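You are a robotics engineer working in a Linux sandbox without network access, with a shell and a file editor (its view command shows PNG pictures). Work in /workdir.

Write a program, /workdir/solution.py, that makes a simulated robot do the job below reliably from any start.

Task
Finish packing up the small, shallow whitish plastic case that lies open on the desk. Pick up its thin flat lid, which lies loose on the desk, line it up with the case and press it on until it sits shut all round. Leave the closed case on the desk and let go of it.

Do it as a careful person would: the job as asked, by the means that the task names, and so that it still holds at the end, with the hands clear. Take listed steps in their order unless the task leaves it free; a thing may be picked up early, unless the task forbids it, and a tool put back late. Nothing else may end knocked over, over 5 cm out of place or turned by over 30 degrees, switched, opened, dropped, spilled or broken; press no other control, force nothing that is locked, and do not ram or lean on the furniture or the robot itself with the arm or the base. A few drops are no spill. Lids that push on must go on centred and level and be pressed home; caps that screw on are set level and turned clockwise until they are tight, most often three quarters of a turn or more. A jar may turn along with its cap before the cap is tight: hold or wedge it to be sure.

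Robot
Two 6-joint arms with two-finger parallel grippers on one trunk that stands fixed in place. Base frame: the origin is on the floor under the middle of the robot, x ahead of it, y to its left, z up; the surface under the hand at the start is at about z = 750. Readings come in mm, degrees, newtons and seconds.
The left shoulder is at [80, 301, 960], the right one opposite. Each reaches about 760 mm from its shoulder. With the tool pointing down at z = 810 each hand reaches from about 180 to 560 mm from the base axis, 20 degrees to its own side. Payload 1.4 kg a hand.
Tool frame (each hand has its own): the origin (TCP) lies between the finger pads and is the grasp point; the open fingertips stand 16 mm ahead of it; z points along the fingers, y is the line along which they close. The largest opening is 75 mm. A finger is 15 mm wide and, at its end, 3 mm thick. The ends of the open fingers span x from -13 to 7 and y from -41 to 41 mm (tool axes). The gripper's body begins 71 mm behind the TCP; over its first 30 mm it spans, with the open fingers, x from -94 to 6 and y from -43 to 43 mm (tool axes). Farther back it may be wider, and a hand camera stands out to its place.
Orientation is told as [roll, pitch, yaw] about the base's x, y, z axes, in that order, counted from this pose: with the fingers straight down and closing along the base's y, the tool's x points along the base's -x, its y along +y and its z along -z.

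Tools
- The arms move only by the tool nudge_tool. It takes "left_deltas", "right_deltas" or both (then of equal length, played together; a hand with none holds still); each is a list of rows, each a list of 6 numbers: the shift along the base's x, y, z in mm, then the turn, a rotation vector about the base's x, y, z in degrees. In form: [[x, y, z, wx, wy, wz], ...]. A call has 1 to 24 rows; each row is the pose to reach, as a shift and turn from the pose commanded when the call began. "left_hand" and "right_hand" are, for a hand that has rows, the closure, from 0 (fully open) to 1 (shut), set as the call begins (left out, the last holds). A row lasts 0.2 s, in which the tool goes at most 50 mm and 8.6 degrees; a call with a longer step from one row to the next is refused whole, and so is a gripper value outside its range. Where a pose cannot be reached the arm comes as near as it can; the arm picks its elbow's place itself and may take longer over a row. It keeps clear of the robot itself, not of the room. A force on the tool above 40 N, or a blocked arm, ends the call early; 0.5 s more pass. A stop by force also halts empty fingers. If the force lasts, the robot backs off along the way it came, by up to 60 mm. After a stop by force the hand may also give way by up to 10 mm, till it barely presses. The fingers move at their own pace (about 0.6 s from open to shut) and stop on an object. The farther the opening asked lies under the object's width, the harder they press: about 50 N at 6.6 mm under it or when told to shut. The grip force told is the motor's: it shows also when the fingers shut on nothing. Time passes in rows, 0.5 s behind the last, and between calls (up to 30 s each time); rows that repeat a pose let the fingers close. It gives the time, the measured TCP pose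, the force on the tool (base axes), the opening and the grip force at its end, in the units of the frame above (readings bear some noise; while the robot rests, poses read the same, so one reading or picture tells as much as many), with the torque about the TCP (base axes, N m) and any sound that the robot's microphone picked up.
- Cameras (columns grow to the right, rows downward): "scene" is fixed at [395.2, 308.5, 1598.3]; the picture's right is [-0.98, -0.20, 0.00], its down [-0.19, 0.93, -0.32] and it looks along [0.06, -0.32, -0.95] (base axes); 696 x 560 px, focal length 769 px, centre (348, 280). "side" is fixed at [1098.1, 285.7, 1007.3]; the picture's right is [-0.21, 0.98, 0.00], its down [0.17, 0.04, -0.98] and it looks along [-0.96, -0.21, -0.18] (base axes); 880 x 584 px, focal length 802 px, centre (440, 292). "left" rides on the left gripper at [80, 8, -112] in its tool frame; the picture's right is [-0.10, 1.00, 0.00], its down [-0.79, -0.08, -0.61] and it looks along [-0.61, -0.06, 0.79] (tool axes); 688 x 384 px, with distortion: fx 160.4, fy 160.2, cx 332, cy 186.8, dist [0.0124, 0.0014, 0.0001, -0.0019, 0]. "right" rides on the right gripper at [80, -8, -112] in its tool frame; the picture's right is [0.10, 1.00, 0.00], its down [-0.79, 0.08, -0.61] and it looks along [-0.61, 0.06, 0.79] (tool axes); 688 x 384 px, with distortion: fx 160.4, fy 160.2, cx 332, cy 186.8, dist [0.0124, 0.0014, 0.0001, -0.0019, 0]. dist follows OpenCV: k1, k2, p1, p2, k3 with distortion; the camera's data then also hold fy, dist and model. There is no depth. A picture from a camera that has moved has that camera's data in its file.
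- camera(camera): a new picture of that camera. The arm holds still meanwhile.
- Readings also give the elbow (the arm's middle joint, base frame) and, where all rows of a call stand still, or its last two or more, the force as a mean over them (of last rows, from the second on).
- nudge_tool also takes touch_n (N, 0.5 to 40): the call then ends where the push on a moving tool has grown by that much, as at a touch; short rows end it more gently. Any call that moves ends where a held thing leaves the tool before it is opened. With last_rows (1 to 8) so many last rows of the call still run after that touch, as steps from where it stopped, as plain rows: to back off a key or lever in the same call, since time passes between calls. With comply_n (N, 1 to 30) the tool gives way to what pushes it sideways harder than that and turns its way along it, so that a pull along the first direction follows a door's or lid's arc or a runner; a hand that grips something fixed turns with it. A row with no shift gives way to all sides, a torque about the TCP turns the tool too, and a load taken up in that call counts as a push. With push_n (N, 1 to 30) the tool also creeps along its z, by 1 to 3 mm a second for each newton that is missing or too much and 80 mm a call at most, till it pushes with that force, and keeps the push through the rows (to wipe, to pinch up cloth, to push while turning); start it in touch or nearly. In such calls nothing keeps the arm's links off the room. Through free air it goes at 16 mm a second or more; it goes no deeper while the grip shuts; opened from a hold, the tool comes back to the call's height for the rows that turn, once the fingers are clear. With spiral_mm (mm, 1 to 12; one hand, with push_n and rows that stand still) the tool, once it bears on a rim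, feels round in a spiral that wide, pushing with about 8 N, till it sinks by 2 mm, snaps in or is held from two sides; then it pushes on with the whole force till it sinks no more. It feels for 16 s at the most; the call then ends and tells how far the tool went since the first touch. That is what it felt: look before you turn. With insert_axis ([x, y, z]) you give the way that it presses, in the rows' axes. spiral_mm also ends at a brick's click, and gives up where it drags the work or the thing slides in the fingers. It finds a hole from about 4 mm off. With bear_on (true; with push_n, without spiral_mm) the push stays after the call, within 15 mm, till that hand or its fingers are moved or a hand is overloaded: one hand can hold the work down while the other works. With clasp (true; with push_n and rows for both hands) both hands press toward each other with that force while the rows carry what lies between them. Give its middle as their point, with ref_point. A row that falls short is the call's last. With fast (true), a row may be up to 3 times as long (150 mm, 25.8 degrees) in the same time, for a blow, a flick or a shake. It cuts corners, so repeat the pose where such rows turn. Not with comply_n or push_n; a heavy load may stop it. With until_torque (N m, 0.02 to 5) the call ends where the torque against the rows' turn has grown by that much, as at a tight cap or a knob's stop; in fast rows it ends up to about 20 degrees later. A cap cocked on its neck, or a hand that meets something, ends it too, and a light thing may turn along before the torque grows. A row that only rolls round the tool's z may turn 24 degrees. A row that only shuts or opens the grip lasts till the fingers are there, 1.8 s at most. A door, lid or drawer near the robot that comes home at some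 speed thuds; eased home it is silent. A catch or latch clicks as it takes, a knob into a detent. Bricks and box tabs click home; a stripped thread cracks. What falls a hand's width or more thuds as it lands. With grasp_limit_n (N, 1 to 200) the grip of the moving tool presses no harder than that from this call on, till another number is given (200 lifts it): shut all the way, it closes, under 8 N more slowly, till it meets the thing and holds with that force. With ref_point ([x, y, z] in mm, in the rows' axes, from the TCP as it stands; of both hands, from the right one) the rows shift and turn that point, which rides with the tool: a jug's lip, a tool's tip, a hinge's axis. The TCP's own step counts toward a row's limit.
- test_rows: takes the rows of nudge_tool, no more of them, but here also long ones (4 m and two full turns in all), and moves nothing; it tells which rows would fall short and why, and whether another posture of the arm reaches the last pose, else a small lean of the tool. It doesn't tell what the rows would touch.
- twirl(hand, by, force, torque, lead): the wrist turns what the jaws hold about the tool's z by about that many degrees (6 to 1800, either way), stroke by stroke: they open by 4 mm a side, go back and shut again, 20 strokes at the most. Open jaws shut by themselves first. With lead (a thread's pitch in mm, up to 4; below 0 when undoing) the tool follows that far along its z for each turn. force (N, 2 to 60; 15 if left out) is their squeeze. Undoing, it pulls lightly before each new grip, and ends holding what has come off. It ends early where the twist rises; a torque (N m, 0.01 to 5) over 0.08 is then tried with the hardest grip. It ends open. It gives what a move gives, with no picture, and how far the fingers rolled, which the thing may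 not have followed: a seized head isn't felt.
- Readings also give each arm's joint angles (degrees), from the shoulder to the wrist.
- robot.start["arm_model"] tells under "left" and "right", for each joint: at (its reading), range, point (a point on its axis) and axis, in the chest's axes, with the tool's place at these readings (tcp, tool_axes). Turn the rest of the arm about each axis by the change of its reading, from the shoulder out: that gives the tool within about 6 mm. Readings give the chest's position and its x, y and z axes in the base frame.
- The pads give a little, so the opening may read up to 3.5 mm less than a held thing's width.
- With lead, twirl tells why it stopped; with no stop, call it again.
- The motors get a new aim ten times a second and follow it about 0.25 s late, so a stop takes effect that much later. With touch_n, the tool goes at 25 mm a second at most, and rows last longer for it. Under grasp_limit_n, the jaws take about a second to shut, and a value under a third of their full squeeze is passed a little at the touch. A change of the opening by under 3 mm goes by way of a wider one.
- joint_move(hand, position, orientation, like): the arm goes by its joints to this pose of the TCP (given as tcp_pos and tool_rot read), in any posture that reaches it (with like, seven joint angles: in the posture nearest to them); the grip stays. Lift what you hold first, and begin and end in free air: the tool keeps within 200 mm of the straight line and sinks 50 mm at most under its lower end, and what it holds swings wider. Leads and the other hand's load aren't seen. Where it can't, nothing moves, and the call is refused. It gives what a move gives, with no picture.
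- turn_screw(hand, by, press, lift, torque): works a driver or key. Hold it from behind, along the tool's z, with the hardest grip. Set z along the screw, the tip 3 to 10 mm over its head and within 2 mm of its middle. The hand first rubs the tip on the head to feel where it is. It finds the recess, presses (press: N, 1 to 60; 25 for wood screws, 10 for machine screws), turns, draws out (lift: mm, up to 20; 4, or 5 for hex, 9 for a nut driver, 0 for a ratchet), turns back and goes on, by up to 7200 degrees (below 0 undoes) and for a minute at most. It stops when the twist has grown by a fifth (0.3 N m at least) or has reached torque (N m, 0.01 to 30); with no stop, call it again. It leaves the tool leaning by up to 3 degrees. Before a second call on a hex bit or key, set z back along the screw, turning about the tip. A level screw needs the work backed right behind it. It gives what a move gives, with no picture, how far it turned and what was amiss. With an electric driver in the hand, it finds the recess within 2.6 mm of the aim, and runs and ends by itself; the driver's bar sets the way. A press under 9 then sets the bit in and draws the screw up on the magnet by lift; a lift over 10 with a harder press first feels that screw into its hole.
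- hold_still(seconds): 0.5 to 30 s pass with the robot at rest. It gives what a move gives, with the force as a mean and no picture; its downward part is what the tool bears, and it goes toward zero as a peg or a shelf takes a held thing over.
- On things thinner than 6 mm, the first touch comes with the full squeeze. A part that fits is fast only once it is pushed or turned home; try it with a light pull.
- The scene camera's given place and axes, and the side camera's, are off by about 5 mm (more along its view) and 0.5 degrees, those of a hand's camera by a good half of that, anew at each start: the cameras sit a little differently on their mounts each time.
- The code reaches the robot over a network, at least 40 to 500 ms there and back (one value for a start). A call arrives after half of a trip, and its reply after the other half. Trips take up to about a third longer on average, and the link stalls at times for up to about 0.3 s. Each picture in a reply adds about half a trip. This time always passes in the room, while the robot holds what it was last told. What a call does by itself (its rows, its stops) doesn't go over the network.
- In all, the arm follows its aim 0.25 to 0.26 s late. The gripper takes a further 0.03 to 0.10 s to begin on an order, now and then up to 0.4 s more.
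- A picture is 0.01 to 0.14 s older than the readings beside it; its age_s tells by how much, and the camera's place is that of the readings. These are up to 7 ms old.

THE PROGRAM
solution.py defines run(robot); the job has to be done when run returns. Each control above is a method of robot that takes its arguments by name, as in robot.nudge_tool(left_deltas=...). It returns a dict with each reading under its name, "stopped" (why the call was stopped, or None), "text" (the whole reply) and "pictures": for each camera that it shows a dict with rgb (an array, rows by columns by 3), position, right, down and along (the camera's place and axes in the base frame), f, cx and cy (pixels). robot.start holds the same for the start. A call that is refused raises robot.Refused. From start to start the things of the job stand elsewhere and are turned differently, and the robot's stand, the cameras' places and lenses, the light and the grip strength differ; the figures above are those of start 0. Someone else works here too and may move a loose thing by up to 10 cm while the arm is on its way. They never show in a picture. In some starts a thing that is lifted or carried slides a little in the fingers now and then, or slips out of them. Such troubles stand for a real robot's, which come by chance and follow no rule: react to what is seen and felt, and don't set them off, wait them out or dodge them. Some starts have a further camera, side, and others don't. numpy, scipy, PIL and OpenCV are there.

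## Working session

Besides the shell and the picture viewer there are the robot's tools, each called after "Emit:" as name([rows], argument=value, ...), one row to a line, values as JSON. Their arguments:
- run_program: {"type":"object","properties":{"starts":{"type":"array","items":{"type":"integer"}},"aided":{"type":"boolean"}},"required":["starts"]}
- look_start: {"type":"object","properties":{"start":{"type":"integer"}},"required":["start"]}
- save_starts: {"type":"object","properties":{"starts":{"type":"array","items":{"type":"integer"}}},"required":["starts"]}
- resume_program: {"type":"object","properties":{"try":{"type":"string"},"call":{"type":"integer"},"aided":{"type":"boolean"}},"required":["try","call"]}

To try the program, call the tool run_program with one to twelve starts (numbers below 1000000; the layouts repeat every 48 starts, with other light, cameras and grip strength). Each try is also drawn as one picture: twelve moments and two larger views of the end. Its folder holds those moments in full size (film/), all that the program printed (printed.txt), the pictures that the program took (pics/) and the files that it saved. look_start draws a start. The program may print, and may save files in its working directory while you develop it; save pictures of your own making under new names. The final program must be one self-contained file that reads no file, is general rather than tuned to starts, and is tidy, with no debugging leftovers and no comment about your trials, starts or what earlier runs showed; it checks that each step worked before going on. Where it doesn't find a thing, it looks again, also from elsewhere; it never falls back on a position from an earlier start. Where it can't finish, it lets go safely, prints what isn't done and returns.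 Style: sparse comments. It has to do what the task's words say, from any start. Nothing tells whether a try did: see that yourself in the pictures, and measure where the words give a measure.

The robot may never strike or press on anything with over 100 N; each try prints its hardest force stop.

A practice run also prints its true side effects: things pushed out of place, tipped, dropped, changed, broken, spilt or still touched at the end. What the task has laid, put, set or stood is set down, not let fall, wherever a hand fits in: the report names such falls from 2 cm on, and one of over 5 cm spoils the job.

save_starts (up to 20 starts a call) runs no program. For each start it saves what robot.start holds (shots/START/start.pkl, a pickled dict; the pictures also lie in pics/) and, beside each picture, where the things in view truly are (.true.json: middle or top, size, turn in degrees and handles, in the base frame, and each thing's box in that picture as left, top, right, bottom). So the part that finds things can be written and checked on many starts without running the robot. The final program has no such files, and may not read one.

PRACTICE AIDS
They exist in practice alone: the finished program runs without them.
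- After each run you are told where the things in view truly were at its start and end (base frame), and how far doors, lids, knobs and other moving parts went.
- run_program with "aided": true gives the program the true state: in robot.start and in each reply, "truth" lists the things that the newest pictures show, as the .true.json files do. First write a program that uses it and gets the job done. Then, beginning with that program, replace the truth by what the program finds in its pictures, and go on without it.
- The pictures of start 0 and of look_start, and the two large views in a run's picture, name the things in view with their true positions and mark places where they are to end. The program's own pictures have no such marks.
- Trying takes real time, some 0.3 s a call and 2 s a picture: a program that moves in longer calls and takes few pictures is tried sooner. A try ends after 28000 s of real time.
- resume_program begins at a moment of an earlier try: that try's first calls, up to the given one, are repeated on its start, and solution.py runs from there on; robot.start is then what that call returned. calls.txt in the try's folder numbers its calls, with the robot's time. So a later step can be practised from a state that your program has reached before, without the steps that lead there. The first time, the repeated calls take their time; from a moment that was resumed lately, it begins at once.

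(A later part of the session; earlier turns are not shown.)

View /workdir/v/c.png

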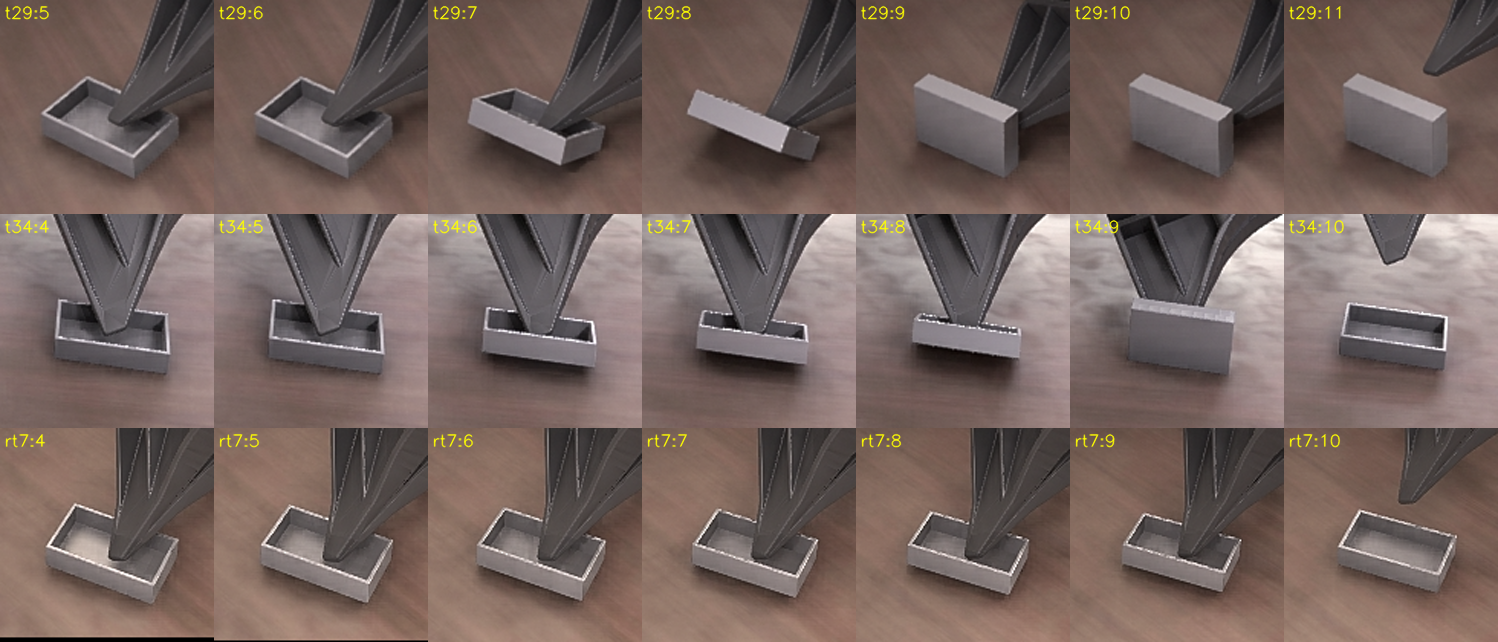

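```bash
cd /workdir && ls && cat build.sh mk.sh sm.sh lg.sh && wc -l p1.py p2.py p3.py dev.py && cat p1.py
```

```text
__pycache__
a.txt
b.txt
bak
build.sh
crops.py
dev.py
e1.py
e10.py
e11.py
e12.py
e13.py
e14.py
e15.py
e16.py
e17.py
e2.py
e3.py
e4.py
e5.py
e6.py
e7.py
e8.py
e9.py
end.py
kin.py
lg.sh
lib0.py
lib1.py
looks.pkl
mk.sh
mkdata.py
mont.py
ortho_t.py
ov.py
p1.py
p2.py
p3.py
pics
runs
scenes.pkl
shots
show.py
sm.sh
sol.py
solution.py
start0
sv.py
t1.py
t10.py
t11.pkl
t11.py
t12.py
t13.py
t2.py
t3.py
t4.py
t5.py
t6.py
t7.py
t8.py
t9.py
v
vis0.py
vp.py
vs.py
vw.py
#!/bin/sh
cd /workdir
if [ "$1" = final ]; then cat p1.py p2.py p3.py | grep -v '#D$' > solution.py; else cat p1.py p2.py p3.py dev.py > solution.py; fi
cat p1.py p2.py p3.py | grep -v '#D$' > sol.py
#!/bin/sh
# usage: mk.sh eN.py : dev build whose run() is replaced by the experiment's
cd /workdir; cat p1.py p2.py p3.py $1 dev.py > solution.py
#!/bin/sh
# short summary of runs matching $1
for d in /workdir/runs/$1*; do echo "== $(basename $d)"; /workdir/lg.sh $(basename $d)/../$(basename $d) XXXX 2>/dev/null >/dev/null; cut -c1-190 $d/log.txt | sed 's/  */ /g; s/\[ /[/g; s/array//g' | grep -E "${2:-REL land|SNAP|SETBACK|relocate|direct|drag|ahead|!!|survey}" | grep -v "heard: snap"; done
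#!/bin/sh
# usage: lg.sh RUN [grep -v pattern]
cut -c1-190 /workdir/runs/$1*/log.txt | sed 's/  */ /g; s/\[ /[/g' | grep -Ev "${2:-XXXX}"
  293 p1.py
  217 p2.py
  577 p3.py
   31 dev.py
 1118 total
"""Closes the small plastic case: brings it within easy reach, sets the lid on level and presses it home."""
import re
from collections import namedtuple

import cv2
import numpy as np
from scipy.ndimage import map_coordinates
from scipy.optimize import least_squares
from scipy.spatial.transform import Rotation
from scipy.special import ndtr

# Lengths are in mm, angles in degrees. A thing's pose is that of the middle of its top, x along its length.
Shape = namedtuple("Shape", "name length width height wall")
LID = Shape("lid", 60.0, 36.0, 5.0, 0.0)
CASE = Shape("case", 56.0, 34.0, 12.0, 2.0)
DESK = 750.0
UP = np.array([0.0, 0.0, 1.0])
ALL_YAWS = range(0, 180, 5)


class Setback(Exception):
    """A step did not work; the scene has to be looked at anew."""


# ---------------------------------------------------------------- geometry

def pose(p=(0, 0, 0), w=(0, 0, 0)):
    p, w = np.broadcast_arrays(np.asarray(p, float), np.asarray(w, float))
    T = np.zeros(p.shape[:-1] + (4, 4))
    T[..., :3, :3] = Rotation.from_rotvec(np.radians(w).reshape(-1, 3)).as_matrix().reshape(p.shape + (3,))
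    T[..., :3, 3] = p
    T[..., 3, 3] = 1
    return T


def vec(*parts):
    return np.stack(np.broadcast_arrays(*parts), -1).astype(float)


def grid(*axes):
    return vec(*np.meshgrid(*axes, indexing="ij")).reshape(-1, len(axes))


def place(T):
    return T[..., :3, 3]


def turn(T):
    R = T[..., :3, :3]
    return np.degrees(Rotation.from_matrix(R.reshape(-1, 3, 3)).as_rotvec()).reshape(R.shape[:-1])


def heading(T):
    return np.degrees(np.arctan2(T[..., 1, 0], T[..., 0, 0]))


def wrap(angle, period=360):
    return (angle + period / 2) % period - period / 2


def apart(A, B):
    return np.linalg.norm((place(A) - place(B))[..., :2], axis=-1)


def apply(T, points):
    return points @ np.swapaxes(T[..., :3, :3], -1, -2) + T[..., None, :3, 3]


def between(A, B):
    """Shift and rotation vector, in the base's axes, that lead from A to B."""
    return np.concatenate([place(B) - place(A), turn(B @ np.linalg.inv(A))], -1)


def moved(T, step):
    step = np.asarray(step, float)
    out = pose(w=step[..., 3:]) @ T
    out[..., :3, 3] = place(T) + step[..., :3]
    return out


def raised(T, height):
    return pose(vec(0, 0, height)) @ T


def lying(shape, x, y, yaw):
    return pose(vec(x, y, DESK + shape.height), vec(0, 0, yaw))


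def flat(shape, T):
    return lying(shape, *place(T)[:2], heading(T))


def slope(T):
    return np.degrees(np.arccos(np.clip(T[..., 2, 2], -1, 1)))


def corners(shape, margin=0.0):
    x, y = shape.length / 2 + margin, shape.width / 2 + margin
    return grid([-x, x], [-y, y], [0, -shape.height])


def outline(shape, step=4):
    """Points round the top (along the middle of the rim, if there is one) and their outward normals."""
    points, normals = [], []
    for normal in vec([1, -1, 0, 0], [0, 0, 1, -1], 0):
        size, run = (shape.length, shape.width) if normal[0] else (shape.width, shape.length)
        count = int((run - 2 * shape.wall - 3) // step)
        for s in (np.arange(count) - (count - 1) / 2) * step:
            points.append(normal * (size - shape.wall) / 2 + np.cross(UP, normal) * s)
            normals.append(normal)
    return np.array(points), np.array(normals)


# ---------------------------------------------------------------- vision

def contrast(shape, inside, middle, outside, from_outside):
    """About 1 on a rim that is brighter than the wall in view, or on a bright plate's edge; else 0 or less."""
    bright, dark = (middle, outside if from_outside else inside) if shape.wall else (inside, outside)
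    return np.tanh((bright - dark) / (0.06 * (bright + dark) + 3))


class View:
    def __init__(self, picture, correction=np.eye(4)):
        self.rgb = picture["rgb"].astype(np.float32)
        self.white = np.maximum(1.3 * self.rgb[..., 2] - 0.3 * self.rgb[..., 0], 0)
        axes = np.array([picture["right"], picture["down"], picture["along"]]).T
        self.pose = correction @ pose(picture["position"], turn(axes))
        self.focal = np.array([picture["f"], picture.get("fy", picture["f"])])
        self.centre = np.array([picture["cx"], picture["cy"]])
        self.dist = picture.get("dist", np.zeros(5))

    def project(self, points):
        q = (points - place(self.pose)) @ self.pose[:3, :3]
        x, y = (np.clip(q[..., i] / np.maximum(q[..., 2], 1e-3), -5, 5) for i in (0, 1))
        k1, k2, p1, p2, k3 = self.dist
        r = x * x + y * y
        return self.centre + self.focal * vec(x * k + 2 * p1 * x * y + p2 * (r + 2 * x * x),
                                              y * k + p1 * (r + 2 * y * y) + 2 * p2 * x * y)

    def sample(self, points, image):
        uv = self.project(points).astype(np.float32)
        return cv2.remap(image, uv[..., 0], uv[..., 1], cv2.INTER_LINEAR)

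    def uncovered(self, points, covers):
        seen = np.ones(len(points), bool)
        for cover in covers:
            hull = cv2.convexHull(self.project(cover).astype(np.float32))
            seen &= [cv2.pointPolygonTest(hull, tuple(uv), True) < -3 for uv in self.project(points).tolist()]
        return seen

    def sweep(self, shape, frame, radius, yaws=ALL_YAWS, count=1):
        """The likeliest poses of the shape in the frame's x-y plane, with their merits up to 1."""
        half = int(radius + shape.length * 0.6)
        span = np.arange(-half, half + 1.0)
        plan = self.sample(apply(frame, vec(span, span[:, None], 0)), self.white)
        beyond = np.hypot(span, span[:, None]) > radius
        reach = 3 if shape.wall else 2
        found = []
        for yaw in yaws:
            turned = cv2.warpAffine(plan, cv2.getRotationMatrix2D((half, half), float(yaw), 1), plan.shape)
            eye = place(np.linalg.inv(frame @ pose(w=UP * yaw)) @ self.pose)
            total, worst = 0, 1
            for axis, size, run in ((1, shape.length, shape.width), (0, shape.width, shape.length)):
                order = 1 if axis else -1
                along, across = (1, int(run) - 7)[::order], (3, 1)[::order]
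                image = cv2.blur(turned, across)
                for sign in (1, -1):
                    inside, outside = np.roll(image, sign * reach, axis), np.roll(image, -sign * reach, axis)
                    edge = cv2.blur(contrast(shape, inside, image, outside, sign * eye[1 - axis] > size / 2), along)
                    edge = cv2.dilate(edge, np.ones(across[::-1], np.uint8))
                    edge = np.roll(edge, -sign * int((size - shape.wall) / 2), axis)
                    total, worst = total + edge, np.minimum(worst, edge)
            merit = (total / 4 + worst) / 2
            merit[beyond] = -1
            for _ in range(count):
                _, best, _, (u, v) = cv2.minMaxLoc(cv2.GaussianBlur(merit, (3, 3), 0.5))
                cv2.circle(merit, (u, v), 20, -1, -1)
                found.append((best, frame @ pose(w=UP * yaw) @ pose([u - half, v - half, 0])))
        kept = []
        for merit, T in sorted(found, key=lambda f: -f[0]):
            if all(apart(T, other) > 20 for _, other in kept):
                kept.append((merit, T))
        return kept[:count]

    def sweeps(self, shape, frames, radius, yaws=range(-12, 13, 4)):
        return sorted((self.sweep(shape, frame, radius, yaws)[0] for frame in frames), key=lambda f: -f[0])

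    def edges(self, shape, T, points, normals, reach):
        """Where the outline really runs near the points: pixels, unit normals and weights."""
        uv = self.project(apply(T, points))
        along = self.project(apply(T, points + np.cross(UP, normals))) - uv
        across = along[:, ::-1] * [1, -1] / np.linalg.norm(along, axis=1, keepdims=True)
        scale = ((self.project(apply(T, points + normals)) - uv) * across).sum(1)
        across *= np.sign(scale)[:, None]
        offsets = np.arange(-reach - 3, reach + 3.01, 0.1)
        at = (uv[:, None, None] + offsets[:, None, None] * across[:, None, None]
              + np.linspace(-1.5, 1.5, 4)[:, None] * along[:, None, None])
        profiles = map_coordinates(self.white, [at[..., 1], at[..., 0]], order=3, mode="nearest").mean(2)
        windows = np.lib.stride_tricks.sliding_window_view(profiles, 61, axis=1)
        d = np.linspace(-3, 3, 61)
        shifts, weights = [], []
        facing_eye = ((place(np.linalg.inv(T) @ self.pose) - points) * normals).sum(1) > 0
        for window, px, from_outside in zip(windows, np.abs(scale), facing_eye):
            if shape.wall:
                a, b = ndtr((d + px * shape.wall / 2) / 0.8), ndtr((d - px * shape.wall / 2) / 0.8)
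                basis = vec(1 - a, a - b, b)
                levels = window @ np.linalg.pinv(basis).T
                ridge = a - b - (a - b).mean()
                first = max(0, (window @ ridge).argmax() - 10)
                best = first + ((window - levels @ basis.T) ** 2).sum(1)[first:first + 21].argmin()
                levels = levels[best]
            else:
                best = (window[:, 25] - window[:, 35]).argmax()
                levels = window[best, [15, 30, 45]]
            shifts.append(offsets[best + 30])
            weights.append(np.clip(contrast(shape, *np.maximum(levels, 0), from_outside), 0, 1))
        return uv + np.array(shifts)[:, None] * across, across, np.array(weights)

    def fit(self, shape, start, spread, prior=None, covers=(), reaches=(3, 2, 1.5, 1)):
        """Refines a pose; spread tells how far it may lie from the prior, in the thing's own axes."""
        prior = start if prior is None else prior
        every, outward = outline(shape)
        offset = np.linalg.inv(prior) @ start
        x = np.r_[place(offset), turn(offset)]
        for reach in reaches:
            T = prior @ pose(x[:3], x[3:])
            seen = self.uncovered(apply(T, every), covers)
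            if seen.sum() < 6:
                return T, 0.0
            pixels, across, weights = self.edges(shape, T, every[seen], outward[seen], reach)

            def misfit(x):
                error = self.project(apply(prior @ pose(x[:3], x[3:]), every[seen])) - pixels
                return (error * across).sum(1)

            x = x + least_squares(lambda dx: np.r_[misfit(x + dx) * weights, 0.3 * (x + dx) / spread], np.zeros(6),
                                  loss="soft_l1", f_scale=0.3, ftol=1e-4).x
        return prior @ pose(x[:3], x[3:]), float(np.mean(weights * (np.abs(misfit(x)) < 0.7)))

    def unevenness(self, T):
        """How far the brightness within a lid's outline departs from smooth shading."""
        x, y = np.meshgrid(np.arange(-26.0, 27), np.arange(-14.0, 15))
        patch = self.sample(apply(T, vec(x, y, 0)), self.white)
        smooth = vec(1, x, y, x * x, x * y, y * y)
        rest = patch - smooth @ np.linalg.lstsq(smooth.reshape(-1, 6), patch.ravel(), rcond=None)[0]
        return cv2.GaussianBlur(rest, (0, 0), 0.8).std() / (patch.mean() + 1)

    def things(self, frame, radius):
        """The lid and the open case, as far as they show within radius of the frame."""
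        found = {}
        for merit, T in self.sweep(LID, frame, radius, count=4):
            if merit > 0.8:
                rim, case = self.sweep(CASE, raised(T, CASE.height - LID.height), 16, range(-6, 7, 3))[0]
                if rim + 8 * min(self.unevenness(T), 0.04) > 0.72:
                    found.setdefault(CASE, case)
                elif merit > 0.88:
                    found.setdefault(LID, T)
        return found


class DeskMap:
    """How much room there is at each place of the desk, told by its colour in the scene picture."""
    CELL = 2.0

    def __init__(self, view, things):
        self.origin = np.array([150.0, -450.0])
        self.things = things
        self.cells = vec(*np.meshgrid(np.arange(150, 900, self.CELL), np.arange(-450, 450, self.CELL),
                                      indexing="ij"), DESK)
        r, g, b = np.log(cv2.GaussianBlur(view.sample(self.cells, view.rgb), (0, 0), 2) + 8).transpose(2, 0, 1)
        colour = vec(r - b, g - (r + b) / 2, (r + g + b) / 3)
        nearest = np.min([np.linalg.norm(self.cells - place(T), axis=-1) for T in things.values()], 0)
        shown = view.sample(self.cells, np.ones_like(view.white)) > 0.99
        ring = shown & (nearest > 45) & (nearest < 75)
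        usual = np.median(colour[ring if ring.any() else shown], 0)
        bare = (np.abs(colour - usual) < [0.11, 0.035, 0.6]).all(-1).astype(np.uint8)
        _, labels = cv2.connectedComponents(cv2.medianBlur(bare, 7))
        self.bare = labels == 1 + np.bincount(labels.ravel(), minlength=2)[1:].argmax()
        hull = cv2.fillConvexPoly(np.zeros_like(bare), cv2.convexHull(np.argwhere(self.bare)[:, ::-1]), 1)
        self.desk = cv2.erode(hull, np.ones((9, 9), np.uint8)) > 0

    def distance(self, points, ignored, edge_too):
        """From the points to the nearest thing on the desk but the ignored ones, or to the desk's edge."""
        blocked = self.desk & ~self.bare
        for shape in ignored:
            local = apply(np.linalg.inv(self.things[shape]), self.cells)
            blocked &= (np.abs(local[..., :2]) > [shape.length / 2 + 14, shape.width / 2 + 14]).any(-1)
        if edge_too:
            blocked |= ~self.desk
        room = cv2.distanceTransform((~blocked).astype(np.uint8), cv2.DIST_L2, 5) * self.CELL
        index = np.moveaxis((points[..., :2] - self.origin) / self.CELL, -1, 0)
        return map_coordinates(room, index.reshape(2, -1), order=0, mode="nearest").reshape(index.shape[1:])
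```

```bash
cd /workdir && cat p2.py
```

```text
# ---------------------------------------------------------------- arms

TIP = np.array([5.0, 0.0, 16.0])
FINGERS_DOWN = pose(w=(0, 180, 0))
WIDEST = 75.0
JOINT_STIFFNESS = np.array([80.0, 80.0, 80.0, 10.0, 10.0, 10.0])  # N m / rad
JOINT_FRICTION = np.array([0.2, 0.75, 0.35, 0.35, 0.3, 0.3])  # how far each joint trails its command
LEAST_ELBOW_BEND = 28.0


def aim(azimuth, tilt, roll=0):
    """Hand turned to the azimuth, its fingers leaning that way by tilt."""
    return pose(w=vec(0, 0, azimuth)) @ pose(w=vec(0, -tilt, 0)) @ pose(w=vec(0, 0, roll)) @ FINGERS_DOWN


def line(poses, pace, turning=None):
    """The poses, with more between them so that no step is longer than pace or turns by more than turning."""
    turning = turning or min(6, pace / 1.5)
    rows = poses[:1]
    for goal in poses[1:]:
        step = between(rows[-1], goal)
        count = int(max(np.linalg.norm(step[:3]) / pace, np.linalg.norm(step[3:]) / turning)) + 1
        rows += list(moved(rows[-1], np.linspace(0, 1, count + 1)[1:, None] * step))
    return np.array(rows)


class Link:
    def __init__(self, robot):
        self.robot = robot
        self.state = robot.start
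        self.snapped = False

    def call(self, name, **arguments):
        try:
            reply = getattr(self.robot, name)(**arguments)
        except self.robot.Refused as refusal:
            raise Setback(f"{name} was refused: {refusal}")
        self.state = {**self.state, **reply}
        for sound in re.findall("snap|pop", str(reply.get("heard"))):
            self.snapped = sound == "snap"
        dbg_call(name, arguments, self.state)  #D
        return reply


class Arm:
    """Hand poses are those of the point between the fingertips, corrected by what the hand's camera saw."""

    def __init__(self, link, side):
        self.link, self.side = link, side
        model = link.state["arm_model"][side]
        chest = pose(link.state["chest position"], turn(np.array(link.state["chest axes"]).T))
        self.used = np.linalg.norm(model["axis"], axis=1) > 0.5
        self.axes = np.array(model["axis"])[self.used] @ chest[:3, :3].T
        self.axes /= np.linalg.norm(self.axes, axis=1, keepdims=True)
        self.pivots = apply(chest, np.array(model["point"])[self.used])
        self.zero = np.array(model["at"])[self.used]
        self.limits = np.array(model["range"])[self.used].T + [[2], [-2]]
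        self.limits[0, 2] = LEAST_ELBOW_BEND
        self.home = chest @ pose(model["tcp"], turn(np.array(model["tool_axes"]).T)) @ pose(TIP)
        outward = 35 if side == "left" else -35
        self.rest = pose([*self.pivots[0, :2], DESK + 190], UP * outward) @ pose([260, 0, 0]) @ aim(0, 5)
        self.command = self.reading
        self.lean = np.eye(4)
        self.rise = 0.0
        self.failures = 0

    def read(self, name):
        return self.link.state[f"{self.side}_{name}"]

    @property
    def reading(self):
        angles = Rotation.from_euler("xyz", self.read("tool_rot"), degrees=True).as_rotvec()
        return pose(self.read("tcp_pos"), np.degrees(angles)) @ FINGERS_DOWN @ pose(TIP)

    @property
    def hand(self):
        return raised(self.reading, self.rise) @ self.lean

    def as_read(self, T):
        return raised(T, -self.rise) @ np.linalg.inv(self.lean)

    def view(self):
        picture = self.link.call("camera", camera=self.side)["pictures"][self.side]
        return View(picture, self.hand @ np.linalg.inv(self.reading))

    def believes(self, shape, seen):
        """Whether the readings can be so far off that the thing seen lies on the desk."""
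        uncorrected = self.reading @ np.linalg.inv(self.hand) @ seen
        return slope(uncorrected) < 12 and abs(place(uncorrected)[2] - DESK - shape.height) < 32

    def learn(self, shape, seen):
        """Corrects the hand's pose so that the thing seen lies level on the desk, and returns its pose."""
        hand = self.hand
        relative = np.linalg.inv(hand) @ seen
        axis = np.cross(seen[:3, 2], UP)
        hand = moved(hand, np.r_[0, 0, 0, np.degrees(axis)])
        self.lean = pose(w=turn(np.linalg.inv(self.reading) @ hand))
        self.rise += DESK + shape.height - place(hand @ relative)[2]
        return self.hand @ relative

    def forward(self, q):
        T, axes, pivots = np.broadcast_to(np.eye(4), q.shape[:-1] + (4, 4)), [], []
        for axis, pivot, angle in zip(self.axes, self.pivots, np.moveaxis(q - self.zero, -1, 0)):
            axes.append(T[..., :3, :3] @ axis)
            pivots.append(T[..., :3, :3] @ pivot + place(T))
            T = T @ pose(pivot, axis * angle[..., None]) @ pose(-pivot)
        T, axes = T @ self.home, np.stack(axes, -2)
        return T, np.cross(axes, place(T)[..., None, :] - np.stack(pivots, -2)), axes

    def inverse(self, T, rounds=60):
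        q = np.zeros(T.shape[:-2] + (6,)) + self.zero
        for _ in range(rounds):
            at, shifts, axes = self.forward(q)
            error = between(at, T) * np.repeat([1, np.radians(200)], 3)
            if np.abs(error).max() < 0.01:
                break
            J = np.concatenate([shifts, 200 * axes], -1)
            step = np.degrees(np.linalg.solve(J @ np.swapaxes(J, -1, -2) + 100 * np.eye(6), J @ error[..., None]))[..., 0]
            step /= np.maximum(1, np.abs(step).max(-1, keepdims=True) / 20)
            q = np.clip(q + step, *self.limits)
        return q, np.linalg.norm(error, axis=-1)

    def bearing(self, T):
        x, y, _ = np.moveaxis(place(T) - self.pivots[0], -1, 0)
        return np.degrees(np.arctan2(y, x))

    def askew(self, T):
        """Angle between the way the hand faces and the arm's own direction."""
        return np.abs(wrap(np.degrees(np.arctan2(-T[..., 0, 1], T[..., 1, 1])) - self.bearing(T)))

    def outward(self, T, distance):
        return pose(place(pose(w=vec(0, 0, self.bearing(T))) @ pose([distance, 0, 0]))) @ T

    def reaches(self, T, margin, most_askew=100):
        fits = np.array(self.askew(T) < most_askew)
        if fits.any():
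            fits[fits] = self.inverse(self.outward(self.as_read(T), margin)[fits], 20)[1] < 1
        return fits

    def play(self, rows, opening=None, **options):
        if opening is not None:
            options[f"{self.side}_hand"] = float(np.clip(1 - opening / WIDEST, 0, 1))
        q, errors = self.inverse(np.array(rows))
        if errors.max() > 30 or np.abs(np.diff(q, axis=0, prepend=self.inverse(self.command)[0][None])).max() > 45:
            raise Setback(f"the {self.side} arm does not reach")
        rows = line([self.command, *self.forward(q)[0]], 44, 7.5)[1:]
        for first in range(0, len(rows), 24):
            part = rows[first:first + 24]
            options[f"{self.side}_deltas"] = between(self.command @ pose(-TIP), part @ pose(-TIP)).tolist()
            reply = self.link.call("nudge_tool", **options)
            self.command = part[-1]
            dbg_arm(self)  #D
            if reply["stopped"]:
                self.command = self.reading
                raise Setback(f"the {self.side} arm was stopped: {reply['stopped']}")

    def move(self, *targets):
        rows = list(line([self.command, *map(self.as_read, targets)], 25))
        self.play(rows[1:] + rows[-1:])

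    def guide(self, *targets, pace=8, push=0.0):
        """An exact move: the command leads each joint by its friction, and by enough to push straight down."""
        q = self.inverse(line([self.reading, *map(self.as_read, targets)], pace))[0]
        lead = self.inverse(self.command)[0] - q[0]
        rows = []
        for at, step in zip(q[1:], np.diff(q, axis=0)):
            lead = np.clip(np.clip(lead, -JOINT_FRICTION, JOINT_FRICTION) + 6 * step, -JOINT_FRICTION, JOINT_FRICTION)
            rows.append(self.forward(at + lead + self.windup(at, push))[0])
        self.play(rows + rows[-1:])

    def touch_down(self, target):
        """Lowers the hand until something holds it up, and tells how far above the target that is."""
        for depth in (6, 12, 18):
            self.guide(raised(target, -depth), pace=5)
            height = place(self.hand)[2] - place(target)[2]
            if height > 3 - depth:
                break
        return height

    def windup(self, q, force):
        return np.degrees(self.forward(q)[1] @ (-force * UP) / 1000 / JOINT_STIFFNESS)

    def push_down(self, touching, force):
        q = self.inverse(touching)[0]
        self.move_joints(q + self.windup(q, force), least=5)

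    def move_joints(self, q, least=1, **options):
        start = self.inverse(self.command)[0]
        path = self.forward(np.linspace(start, q, 21))[0]
        steps = between(path[:-1], path[1:])
        busiest = max(np.linalg.norm(steps[:, :3], axis=1).max() / 40, np.linalg.norm(steps[:, 3:], axis=1).max() / 7)
        rows = list(self.forward(np.linspace(start, q, max(least, int(20 * busiest) + 1) + 1)[1:])[0])
        self.play(rows + rows[-1:], **options)

    def aloft(self, T):
        height = max(0, DESK + 115 - place(T)[2])
        return self.outward(raised(T, height), -0.5 * height)

    def travel(self, target, **options):
        """A long move with an empty hand, well above the desk."""
        if place(self.hand)[2] < DESK + 100:
            self.move(self.aloft(self.hand))
        self.move_joints(self.inverse(self.as_read(self.aloft(target)))[0], **options)
        if place(target)[2] < DESK + 115:
            self.move(target)

    def park(self):
        if np.linalg.norm(between(self.command, self.as_read(self.rest))) > 15:
            self.travel(self.rest)
        if np.linalg.norm(between(self.command, self.reading)) > 9:
            self.command = self.reading
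            self.move(self.rest)

    def set_fingers(self, opening, **options):
        self.play([self.command] * 3, opening, **options)
```

```bash
cd /workdir && sed -n 1,420p p3.py
```

```text
# ---------------------------------------------------------------- planning

# quarter: quarter turns from the thing's length to the way the hand faces; ahead: fingertips past its middle
Grip = namedtuple("Grip", "arm quarter tilt ahead")
Load = namedtuple("Load", "shape origin grip held")
LID_TILTS = np.arange(6.0, 27, 2)
CARRY_TILTS = np.arange(6.0, 46, 3)
STEEPEST = 48.0
FARTHEST_CARRY = 262.0
CARRY_HEIGHT = 42.0
CLEAR_HEIGHT = DESK + 48
DRAG_LENGTH = 75.0
# tilt, roll and how far past the thing's middle the fingertips come down
DRAG_LEANS = [(12, 0, 0), (28, 0, 3), (44, 0, 6), (49, 0, 6), (52, 30, 6), (56, 45, 6), (56, 45, 0), (60, 65, 0),
              (62, 90, 0), (66, 90, -8)]
SEARCH_POINTS = [(450, 0), (600, 0), (600, 18), (600, 36), (450, 42), (450, 21)]  # from a shoulder: distance, azimuth
CAMERA = np.array([80.0, 0.0, -112.0]) - TIP


def facing(thing, quarter):
    return thing @ pose(w=vec(0, 0, 90 * quarter))


def holding(thing, grip):
    return facing(thing, grip.quarter) @ pose(vec(grip.ahead, 0, 0)) @ aim(0, grip.tilt)


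def handier(thing, grip):
    """The thing's pose or the one half a turn from it, whichever suits the grip."""
    return min((thing, facing(thing, 2)), key=lambda T: grip.arm.askew(holding(T, grip)))


def thickness(shape, grip):
    return shape.length if grip.quarter % 2 else shape.width


def approach_opening(shape, grip):
    return min(WIDEST, thickness(shape, grip) + 22)


def can_grip(thing, grip, margin):
    hand = holding(thing, grip)
    return grip.arm.reaches(raised(hand, -8), margin) & grip.arm.reaches(raised(hand, 60), margin / 2)


def can_seat(case, grip, margin):
    return grip.arm.reaches(holding(case, grip._replace(ahead=8)), margin, 70)


def refit(thing, grip, goal):
    """The grip, leaning further if the thing or its goal turns out to lie farther off."""
    every = grip._replace(tilt=np.minimum(grip.tilt + np.arange(11), STEEPEST))
    reaching = can_grip(thing, every, 5)
    if not reaching.any():
        raise Setback("the planned grip does not reach")
    serving = reaching & can_seat(goal, every, 12) & (every.tilt <= grip.tilt + 6)
    return grip._replace(tilt=every.tilt[(serving if serving.any() else reaching).argmax()])


def strain(arm, hand):
    askew = arm.askew(hand)
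    return 0.08 * askew + 1.5 * np.maximum(0, askew - 70) + 3 * arm.failures


def crowding(desk, hand, opening, ignored):
    """Grows where the low parts of the hand would come near other things."""
    y = opening / 2
    points = apply(hand, np.array([[0, y, 0], [0, -y, 0], [0, y + 5, -30], [0, -y - 5, -30], CAMERA]))
    lacking = np.maximum(0, [12, 12, 16, 16, 32] - desk.distance(points, ignored, False))
    return (lacking * np.clip((DESK + 62 - points[..., 2]) / 18, 0, 2)).sum(-1)


def grip_crowding(desk, shape, thing, grip):
    return crowding(desk, raised(holding(thing, grip), -shape.height), approach_opening(shape, grip), [shape])


def grips(arms, desk, shape, thing, tilts, margin):
    """Every way to take the thing, each with its cost."""
    found = []
    for arm in arms:
        for quarter in range(4):
            ahead = -np.clip(tilts - 36, 0, 12) * (0.5 if quarter % 2 else 1)
            every = Grip(arm, quarter, tilts, ahead)
            costs = tilts + strain(arm, holding(thing, every)) + grip_crowding(desk, shape, thing, every)
            costs += 15 * (shape == LID and quarter % 2)
            found += [(costs[i], Grip(arm, quarter, tilts[i], ahead[i]))
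                      for i in np.flatnonzero(can_grip(thing, every, margin))]
    return sorted(found, key=lambda f: f[0])


def direct_grip(desk, lid_grips, case, margin):
    """The best grip on the lid that also serves to seat it where the case stands, with its cost."""
    options = []
    for cost, grip in lid_grips if desk.distance(place(case), desk.things, True) > 40 else ():
        for flip in (0, 2):
            there = grip._replace(quarter=grip.quarter + flip)
            if can_seat(case, there, margin):
                hand = holding(case, there)
                options.append((cost + strain(grip.arm, hand)
                                + crowding(desk, hand, approach_opening(LID, grip), desk.things), grip))
    return min(options, key=lambda o: o[0], default=(np.inf, None))


def best_move(desk, shape, carry_grips, users, anchors, slack):
    """The grip and the free spot with which to bring a thing where one of the users' grips works well."""
    thing = desk.things[shape]
    other = desk.things[LID if shape == CASE else CASE]
    spots = lying(shape, *grid(np.arange(300, 700, 15), np.arange(-300, 320, 15)).T, 0)
    room = desk.distance(place(spots), desk.things, True)
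    farthest = np.max([apart(spots, anchor) for anchor in anchors], 0)
    keep = (room > 50 - slack / 2) & (apart(spots, other) > 85 - slack) & (farthest < FARTHEST_CARRY + slack)
    spots, room, farthest = spots[keep], room[keep], farthest[keep]
    if not len(spots):
        return None
    way = place(thing) + np.linspace(0, 1, 12)[:, None, None] * (place(spots) - place(thing))
    base = (0.03 * apart(spots, thing) + 0.04 * apart(spots, other) + 0.2 * np.maximum(0, 75 - room)
            + 0.2 * np.maximum(0, farthest - FARTHEST_CARRY + 40)
            + 0.5 * np.maximum(0, 40 - desk.distance(way, [shape], False)).mean(0))
    skews = np.arange(-40.0, 41, 20)[:, None]
    options = []
    for use_cost, user in users:
        goals = spots @ pose(w=vec(0, 0, user.arm.bearing(spots) + skews - 90 * user.quarter))
        useful = can_seat(goals, user, 25 - slack / 2)
        useful &= apart(goals, thing) + np.abs(wrap(heading(goals) - heading(thing), 180)) > 20
        goals, costs = goals[useful], (use_cost + base + 0.08 * np.abs(skews))[useful]
        for carry_cost, grip in carry_grips if len(goals) else ():
            for goal in (goals, facing(goals, 2)):
                total = (costs + 0.7 * carry_cost + 0.03 * np.abs(wrap(heading(goal) - heading(thing)))
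                         + 0.6 * strain(grip.arm, holding(goal, grip)) + grip_crowding(desk, shape, goal, grip))
                total[~can_grip(goal, grip, 15)] = np.inf
                options.append((total.min(), grip, goal[total.argmin()]))
    cost, grip, goal = min(options, key=lambda o: o[0], default=(np.inf, None, None))
    log("  cost", shape.name, round(cost, 1))  #D
    return None if np.isinf(cost) else (grip, goal)


def poker(arm):
    """A function that gives the hand's pose for setting the shut fingertips on a thing. Its lean only ever grows."""
    leans = list(DRAG_LEANS)

    def poke(thing):
        while leans:
            tilt, roll, ahead = leans[0]
            hand = arm.outward(pose(place(thing)) @ aim(arm.bearing(thing), tilt, roll), ahead)
            if arm.reaches(hand, 3 if tilt > 40 else 35):
                return hand
            leans.pop(0)
        raise Setback("the part is out of reach")

    return poke


def best_drag(arms, desk, shape):
    """The arm and the shift with which to draw a thing nearer, clear of other things."""
    thing, options = desk.things[shape], []
    for arm in arms:
        try:
            hand = raised(poker(arm)(thing), -shape.height)
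        except Setback:
            continue
        shifts = place(pose(w=vec(0, 0, arm.bearing(thing) + np.arange(-70, 71, 10))) @ pose([-DRAG_LENGTH, 0, 0]))
        way = pose(np.linspace(0, 1, 7)[:, None, None] * shifts)
        ends = way[4] @ thing
        costs = (np.min([apart(ends, pose(other.pivots[0])) for other in arms], 0) + 0.2 * slope(hand @ FINGERS_DOWN)
                 + crowding(desk, way @ hand, 0, [shape]).max(0) + 3 * arm.failures
                 + 2 * np.maximum(0, 50 - desk.distance(place(way[2:6] @ thing), [shape], True)).max(0))
        options.append((costs.min(), arm, pose(shifts[costs.argmin()])))
    if not options:
        raise Setback(f"the {shape.name} is out of reach")
    return min(options, key=lambda o: o[0])[1:]


def downhill(T, distance):
    way = T[:3, 2] * [1, 1, 0]
    return pose(distance * way / np.linalg.norm(way))


def leanest(options, each):
    """The cheapest few options for each arm and quarter."""
    counts = {}
    for option in options:
        counts.setdefault(option[1][:2], []).append(option)
    return [option for group in counts.values() for option in group[:4 * each:4]]


# ---------------------------------------------------------------- finding things with a hand's camera

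def things_near(view, about):
    found = {}
    for height in (0, -8, 8):
        things = view.things(raised(flat(LID, about), height), 135)
        found = {**{shape: flat(shape, T) for shape, T in things.items()}, **found}
    return found


def sight(arm, view, shape, guess, radius):
    """The pose of a thing that lies on the desk near the guess, or None."""
    across = arm.hand[:3, 1]
    fits = [view.fit(shape, guess, [15, 15, 12, 3, 3, 8])]
    for heights, pitches, rolls, extra in (([-9, 0, 9], [-4, 0, 4], [0], 0), ([-16, -8, 0, 8, 16], [-6, 0, 6], [-6, 0, 6], 15)):
        frames = [moved(guess, np.r_[UP * z, across * pitch + np.cross(UP, across) * roll])
                  for z, pitch, roll in grid(heights, pitches, rolls)]
        rough = view.sweeps(shape, frames, radius + extra)
        fits += [view.fit(shape, T, [15, 15, 12, 3, 3, 8], flat(shape, T)) for _, T in rough[:2]]
        quality, seen = max(((q, T) for T, q in fits if arm.believes(shape, T)), default=(0, guess),
                            key=lambda f: f[0] - 0.005 * slope(f[1]))
        log("  sight", shape.name, "rough", round(rough[0][0], 2), "q", round(quality, 2), place(seen), turn(seen))  #D
        if rough[0][0] > 0.7 and quality > 0.9:
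            break
    return seen if quality > (0.55 if rough[0][0] > 0.55 else 0.7) else None


def sight_on_pile(view, guess):
    """The pose of a lid that rests on the case or leans against it, or None."""
    leans = [(0, 0, 0), (20, 0, 0), (-20, 0, 0), (0, 12, 0), (0, -12, 0)]
    frames = [flat(LID, guess) @ pose(UP * z, lean) for z in (0, 7, 14) for lean in leans]
    rough = [guess] + [T for _, T in view.sweeps(LID, frames, 35, range(-20, 21, 5))[:3]]
    seen, quality = max((view.fit(LID, T, [15, 15, 12, 6, 6, 8]) for T in rough), key=lambda f: f[1])
    log("  sight pile", round(quality, 2), place(seen), turn(seen))  #D
    return seen if quality > 0.7 and slope(seen) < 45 else None


# ---------------------------------------------------------------- the job

class Job:
    def __init__(self, robot):
        self.link = Link(robot)
        self.arms = [Arm(self.link, side) for side in ("left", "right")]
        self.load = None
        self.last_lid = None
        self.desk = None
        self.origins = {}
        self.moves = 0
        self.margin = 15.0

    def survey(self):
        for arm in self.arms:
            arm.park()
        view = View(self.link.call("camera", camera="scene")["pictures"]["scene"])
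        things = view.things(lying(LID, 560, 50, 0), 330)
        log("survey", {s.name: np.r_[place(T), heading(T)] for s, T in things.items()})  #D
        return view, things

    def search(self, things):
        """Looks over the desk with the hands' cameras for what the scene picture does not show."""
        for arm, inward in zip(self.arms, (-1, 1)):
            for distance, azimuth in SEARCH_POINTS:
                if len(things) < 2:
                    above = pose([*arm.pivots[0, :2], DESK + 100], UP * inward * azimuth) @ pose([distance, 0, 0])
                    arm.travel(above @ aim(0, 20 if distance < 550 else 35))
                    things = {**things_near(arm.view(), above), **things}
            arm.park()
        log("search", {s.name: np.r_[place(T), heading(T)] for s, T in things.items()})  #D
        return things

    def locate(self, arm, view, shape, guess):
        seen = sight(arm, view, shape, guess, 30)
        if seen is None:
            rough = things_near(view, guess).get(shape)
            if rough is not None:
                rough = facing(rough, 2 * round(wrap(heading(guess) - heading(rough)) / 180))
                seen = sight(arm, view, shape, flat(shape, rough), 15)
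        return None if seen is None else arm.learn(shape, seen)

    def hover(self, arm, shape, thing, goal, heights, opening, piled=False):
        """Comes down over a thing in steps, looking before each. goal gives the hand's pose from the thing's."""
        expected = thing
        arm.travel(raised(goal(thing), heights[-1]), opening=opening)
        level, misses = 2, 0
        for _ in range(12):
            seen = sight_on_pile(arm.view(), thing) if piled else self.locate(arm, arm.view(), shape, thing)
            if seen is None and misses < 2:
                level, misses = 2 if level == 1 else 1, misses + 1
                arm.guide(raised(goal(thing), heights[level]), pace=12)
                continue
            if seen is None or apart(seen, expected) > 45:
                arm.failures += 1
                raise Setback(f"the {shape.name} is not where it was")
            thing = seen
            off = between(arm.hand, goal(thing))
            miss = np.hypot(*off[:2]) + abs(off[5])
            log("  off", off, "level", level)  #D
            if level == 0 and miss < 7:
                return thing
            if miss < 25:
                level = max(0, level - 1)
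            arm.guide(raised(goal(thing), heights[level]), pace=12)
        raise Setback(f"the hand does not settle over the {shape.name}")

    def pick(self, shape, thing, grip, goal):
        """Takes the thing from the desk. Returns its goal as the hand's camera has it."""
        arm, expected = grip.arm, thing

        def shifted(T):
            return pose(place(T) - place(expected)) @ goal

        heights = [14, 32, 60] if grip.tilt < 32 else [30, 50, 80]
        thing = self.hover(arm, shape, thing, lambda T: holding(T, refit(T, grip, shifted(T))), heights,
                           approach_opening(shape, grip))
        grip = refit(thing, grip, shifted(thing))
        height = arm.touch_down(raised(holding(thing, grip), -shape.height))
        log("  down", between(holding(thing, grip), arm.hand), "tilt", grip.tilt)  #D
        if height > 9:
            raise Setback(f"the fingers did not get down beside the {shape.name}")
        self.grasp(shape, thing, grip, thing)
        return shifted(thing)

    def grasp(self, shape, thing, grip, origin):
        arm = grip.arm
        self.load = Load(shape, origin, grip, np.linalg.inv(arm.hand) @ thing)
        arm.set_fingers(0, grasp_limit_n=15 if shape.wall else 25)
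        self.check_grip()
        self.carry(raised(arm.hand, DESK + CARRY_HEIGHT - place(thing)[2]), pace=8)

    def drag(self, shape, arm, shift):
        """Draws a thing that no grip reaches nearer, with the shut fingertips on its floor or top."""
        poke = poker(arm)
        thing = self.hover(arm, shape, self.desk.things[shape], poke, [25, 45, 70], 0)
        floor = raised(poke(thing), shape.wall - shape.height if shape.wall else 0)
        height = arm.touch_down(floor)
        log("  down", between(floor, arm.hand))  #D
        dbg_side(self)  #D
        if height < shape.height + 4:
            arm.guide(shift @ raised(arm.hand, -2), pace=5)
            dbg_side(self)  #D
        arm.guide(raised(arm.hand, 40))

    def untangle(self, things):
        """Takes a lid off the case's rim, or draws one off that leans on it. Tells whether the lid lay so."""
        (_, origin, grip, held), lid = self.last_lid
        arm, poke = grip.arm, poker(grip.arm)

        def takeable(T):
            return slope(T) < 10 and arm.reaches(flat(LID, T) @ np.linalg.inv(held), 5)

        def goal(T):
            if takeable(T):
                return pose(place(T), UP * heading(T)) @ np.linalg.inv(held)
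            return poke(T if slope(T) < 10 else downhill(T, 7) @ T)

        try:
            lid = self.hover(arm, LID, handier(things.get(LID, lid), grip), goal, [24, 42, 72],
                             approach_opening(LID, grip), piled=True)
        except Setback:
            lid = None
        if lid is None or slope(lid) < 10 and place(lid)[2] < DESK + CASE.height - 1:
            arm.park()
            return False
        if takeable(lid):
            arm.guide(goal(lid), pace=4)
            log("  down", between(goal(lid), arm.hand))  #D
            self.grasp(LID, lid, grip, origin)
            self.close(flat(CASE, lid))
        else:
            arm.set_fingers(0)
            arm.touch_down(goal(lid))
            log("  down poke", between(goal(lid), arm.hand))  #D
            dbg_side(self)  #D
            arm.guide(raised(downhill(lid, 30) @ arm.hand if slope(lid) > 10 else arm.outward(arm.hand, -50), -5), pace=5)
            dbg_side(self)  #D
            arm.guide(raised(arm.hand, 40))
        return True

    def check_grip(self):
        shape, _, grip, _ = self.load
        if not -4 < grip.arm.read("opening") - thickness(shape, grip) < (12 if shape.wall else 1.5):
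            raise Setback(f"the {shape.name} is not properly in the fingers")

    def carry(self, *targets, pace=12):
        self.load.grip.arm.guide(*targets, pace=pace)
        self.check_grip()

    def convey(self, *targets):
        """Carries the load across the desk: low, but high enough to clear what lies in the way."""
        start = self.load.grip.arm.hand
        points = apply(line([start, *targets], 10), np.array([[0, 0, 0], CAMERA]))
        if ((self.desk.distance(points, self.desk.things, False) < 50) & (points[..., 2] < DESK + 65)).any():
            log("  high way")  #D
            self.carry(raised(start, max(0, CLEAR_HEIGHT - place(start)[2])), pace=8)
            targets = [raised(T, max(0, CLEAR_HEIGHT - place(T)[2])) for T in targets]
        self.carry(*targets)

    def release(self):
        shape, _, grip, held = self.load
        if shape == LID:
            self.last_lid = self.load, flat(LID, grip.arm.hand @ held)
        grip.arm.set_fingers(approach_opening(shape, grip))
        self.load = None
        grip.arm.guide(raised(grip.arm.hand, 40))

    def set_down(self, goal):
        shape, _, grip, _ = self.load
        hand = raised(holding(goal, grip), -shape.height)
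        self.convey(raised(hand, CARRY_HEIGHT - shape.height))
        self.carry(raised(hand, 12), pace=8)
        grip.arm.touch_down(hand)
        self.release()

    def lid_in_hand(self, view, held, firm=False):
        """The lid's pose in the hand, seen anew since it may slide there."""
        hand = self.load.grip.arm.hand
        before = hand @ held
        frames = [moved(before, np.r_[UP * z, hand[:3, 1] * t]) for z, t in grid([-4, 0, 4], range(-20, 21, 5))]
        _, rough = view.sweeps(LID, frames, 14, [0])[0]
        seen, quality = view.fit(LID, before, [0.3] * 6 if firm else [2, 2, 0.8, 1, 1, 1.5])
        other, other_quality = view.fit(LID, rough, [2, 2, 2, 1.5, 1.5, 1.5])
        if other_quality > quality + 0.15:
            seen, quality = other, other_quality
        log("  held q", round(quality, 2), round(other_quality, 2), between(before, seen))  #D
        if quality < 0.4:
            raise Setback("the lid does not show clearly in the fingers")
        held = np.linalg.inv(hand) @ seen
        self.load.held[1, 3] = held[1, 3]  # the true middle between the fingers
        return held

    def covers(self, held):
        """Outlines of the lid and of the fingers, which hide the case."""
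        arm = self.load.grip.arm
```

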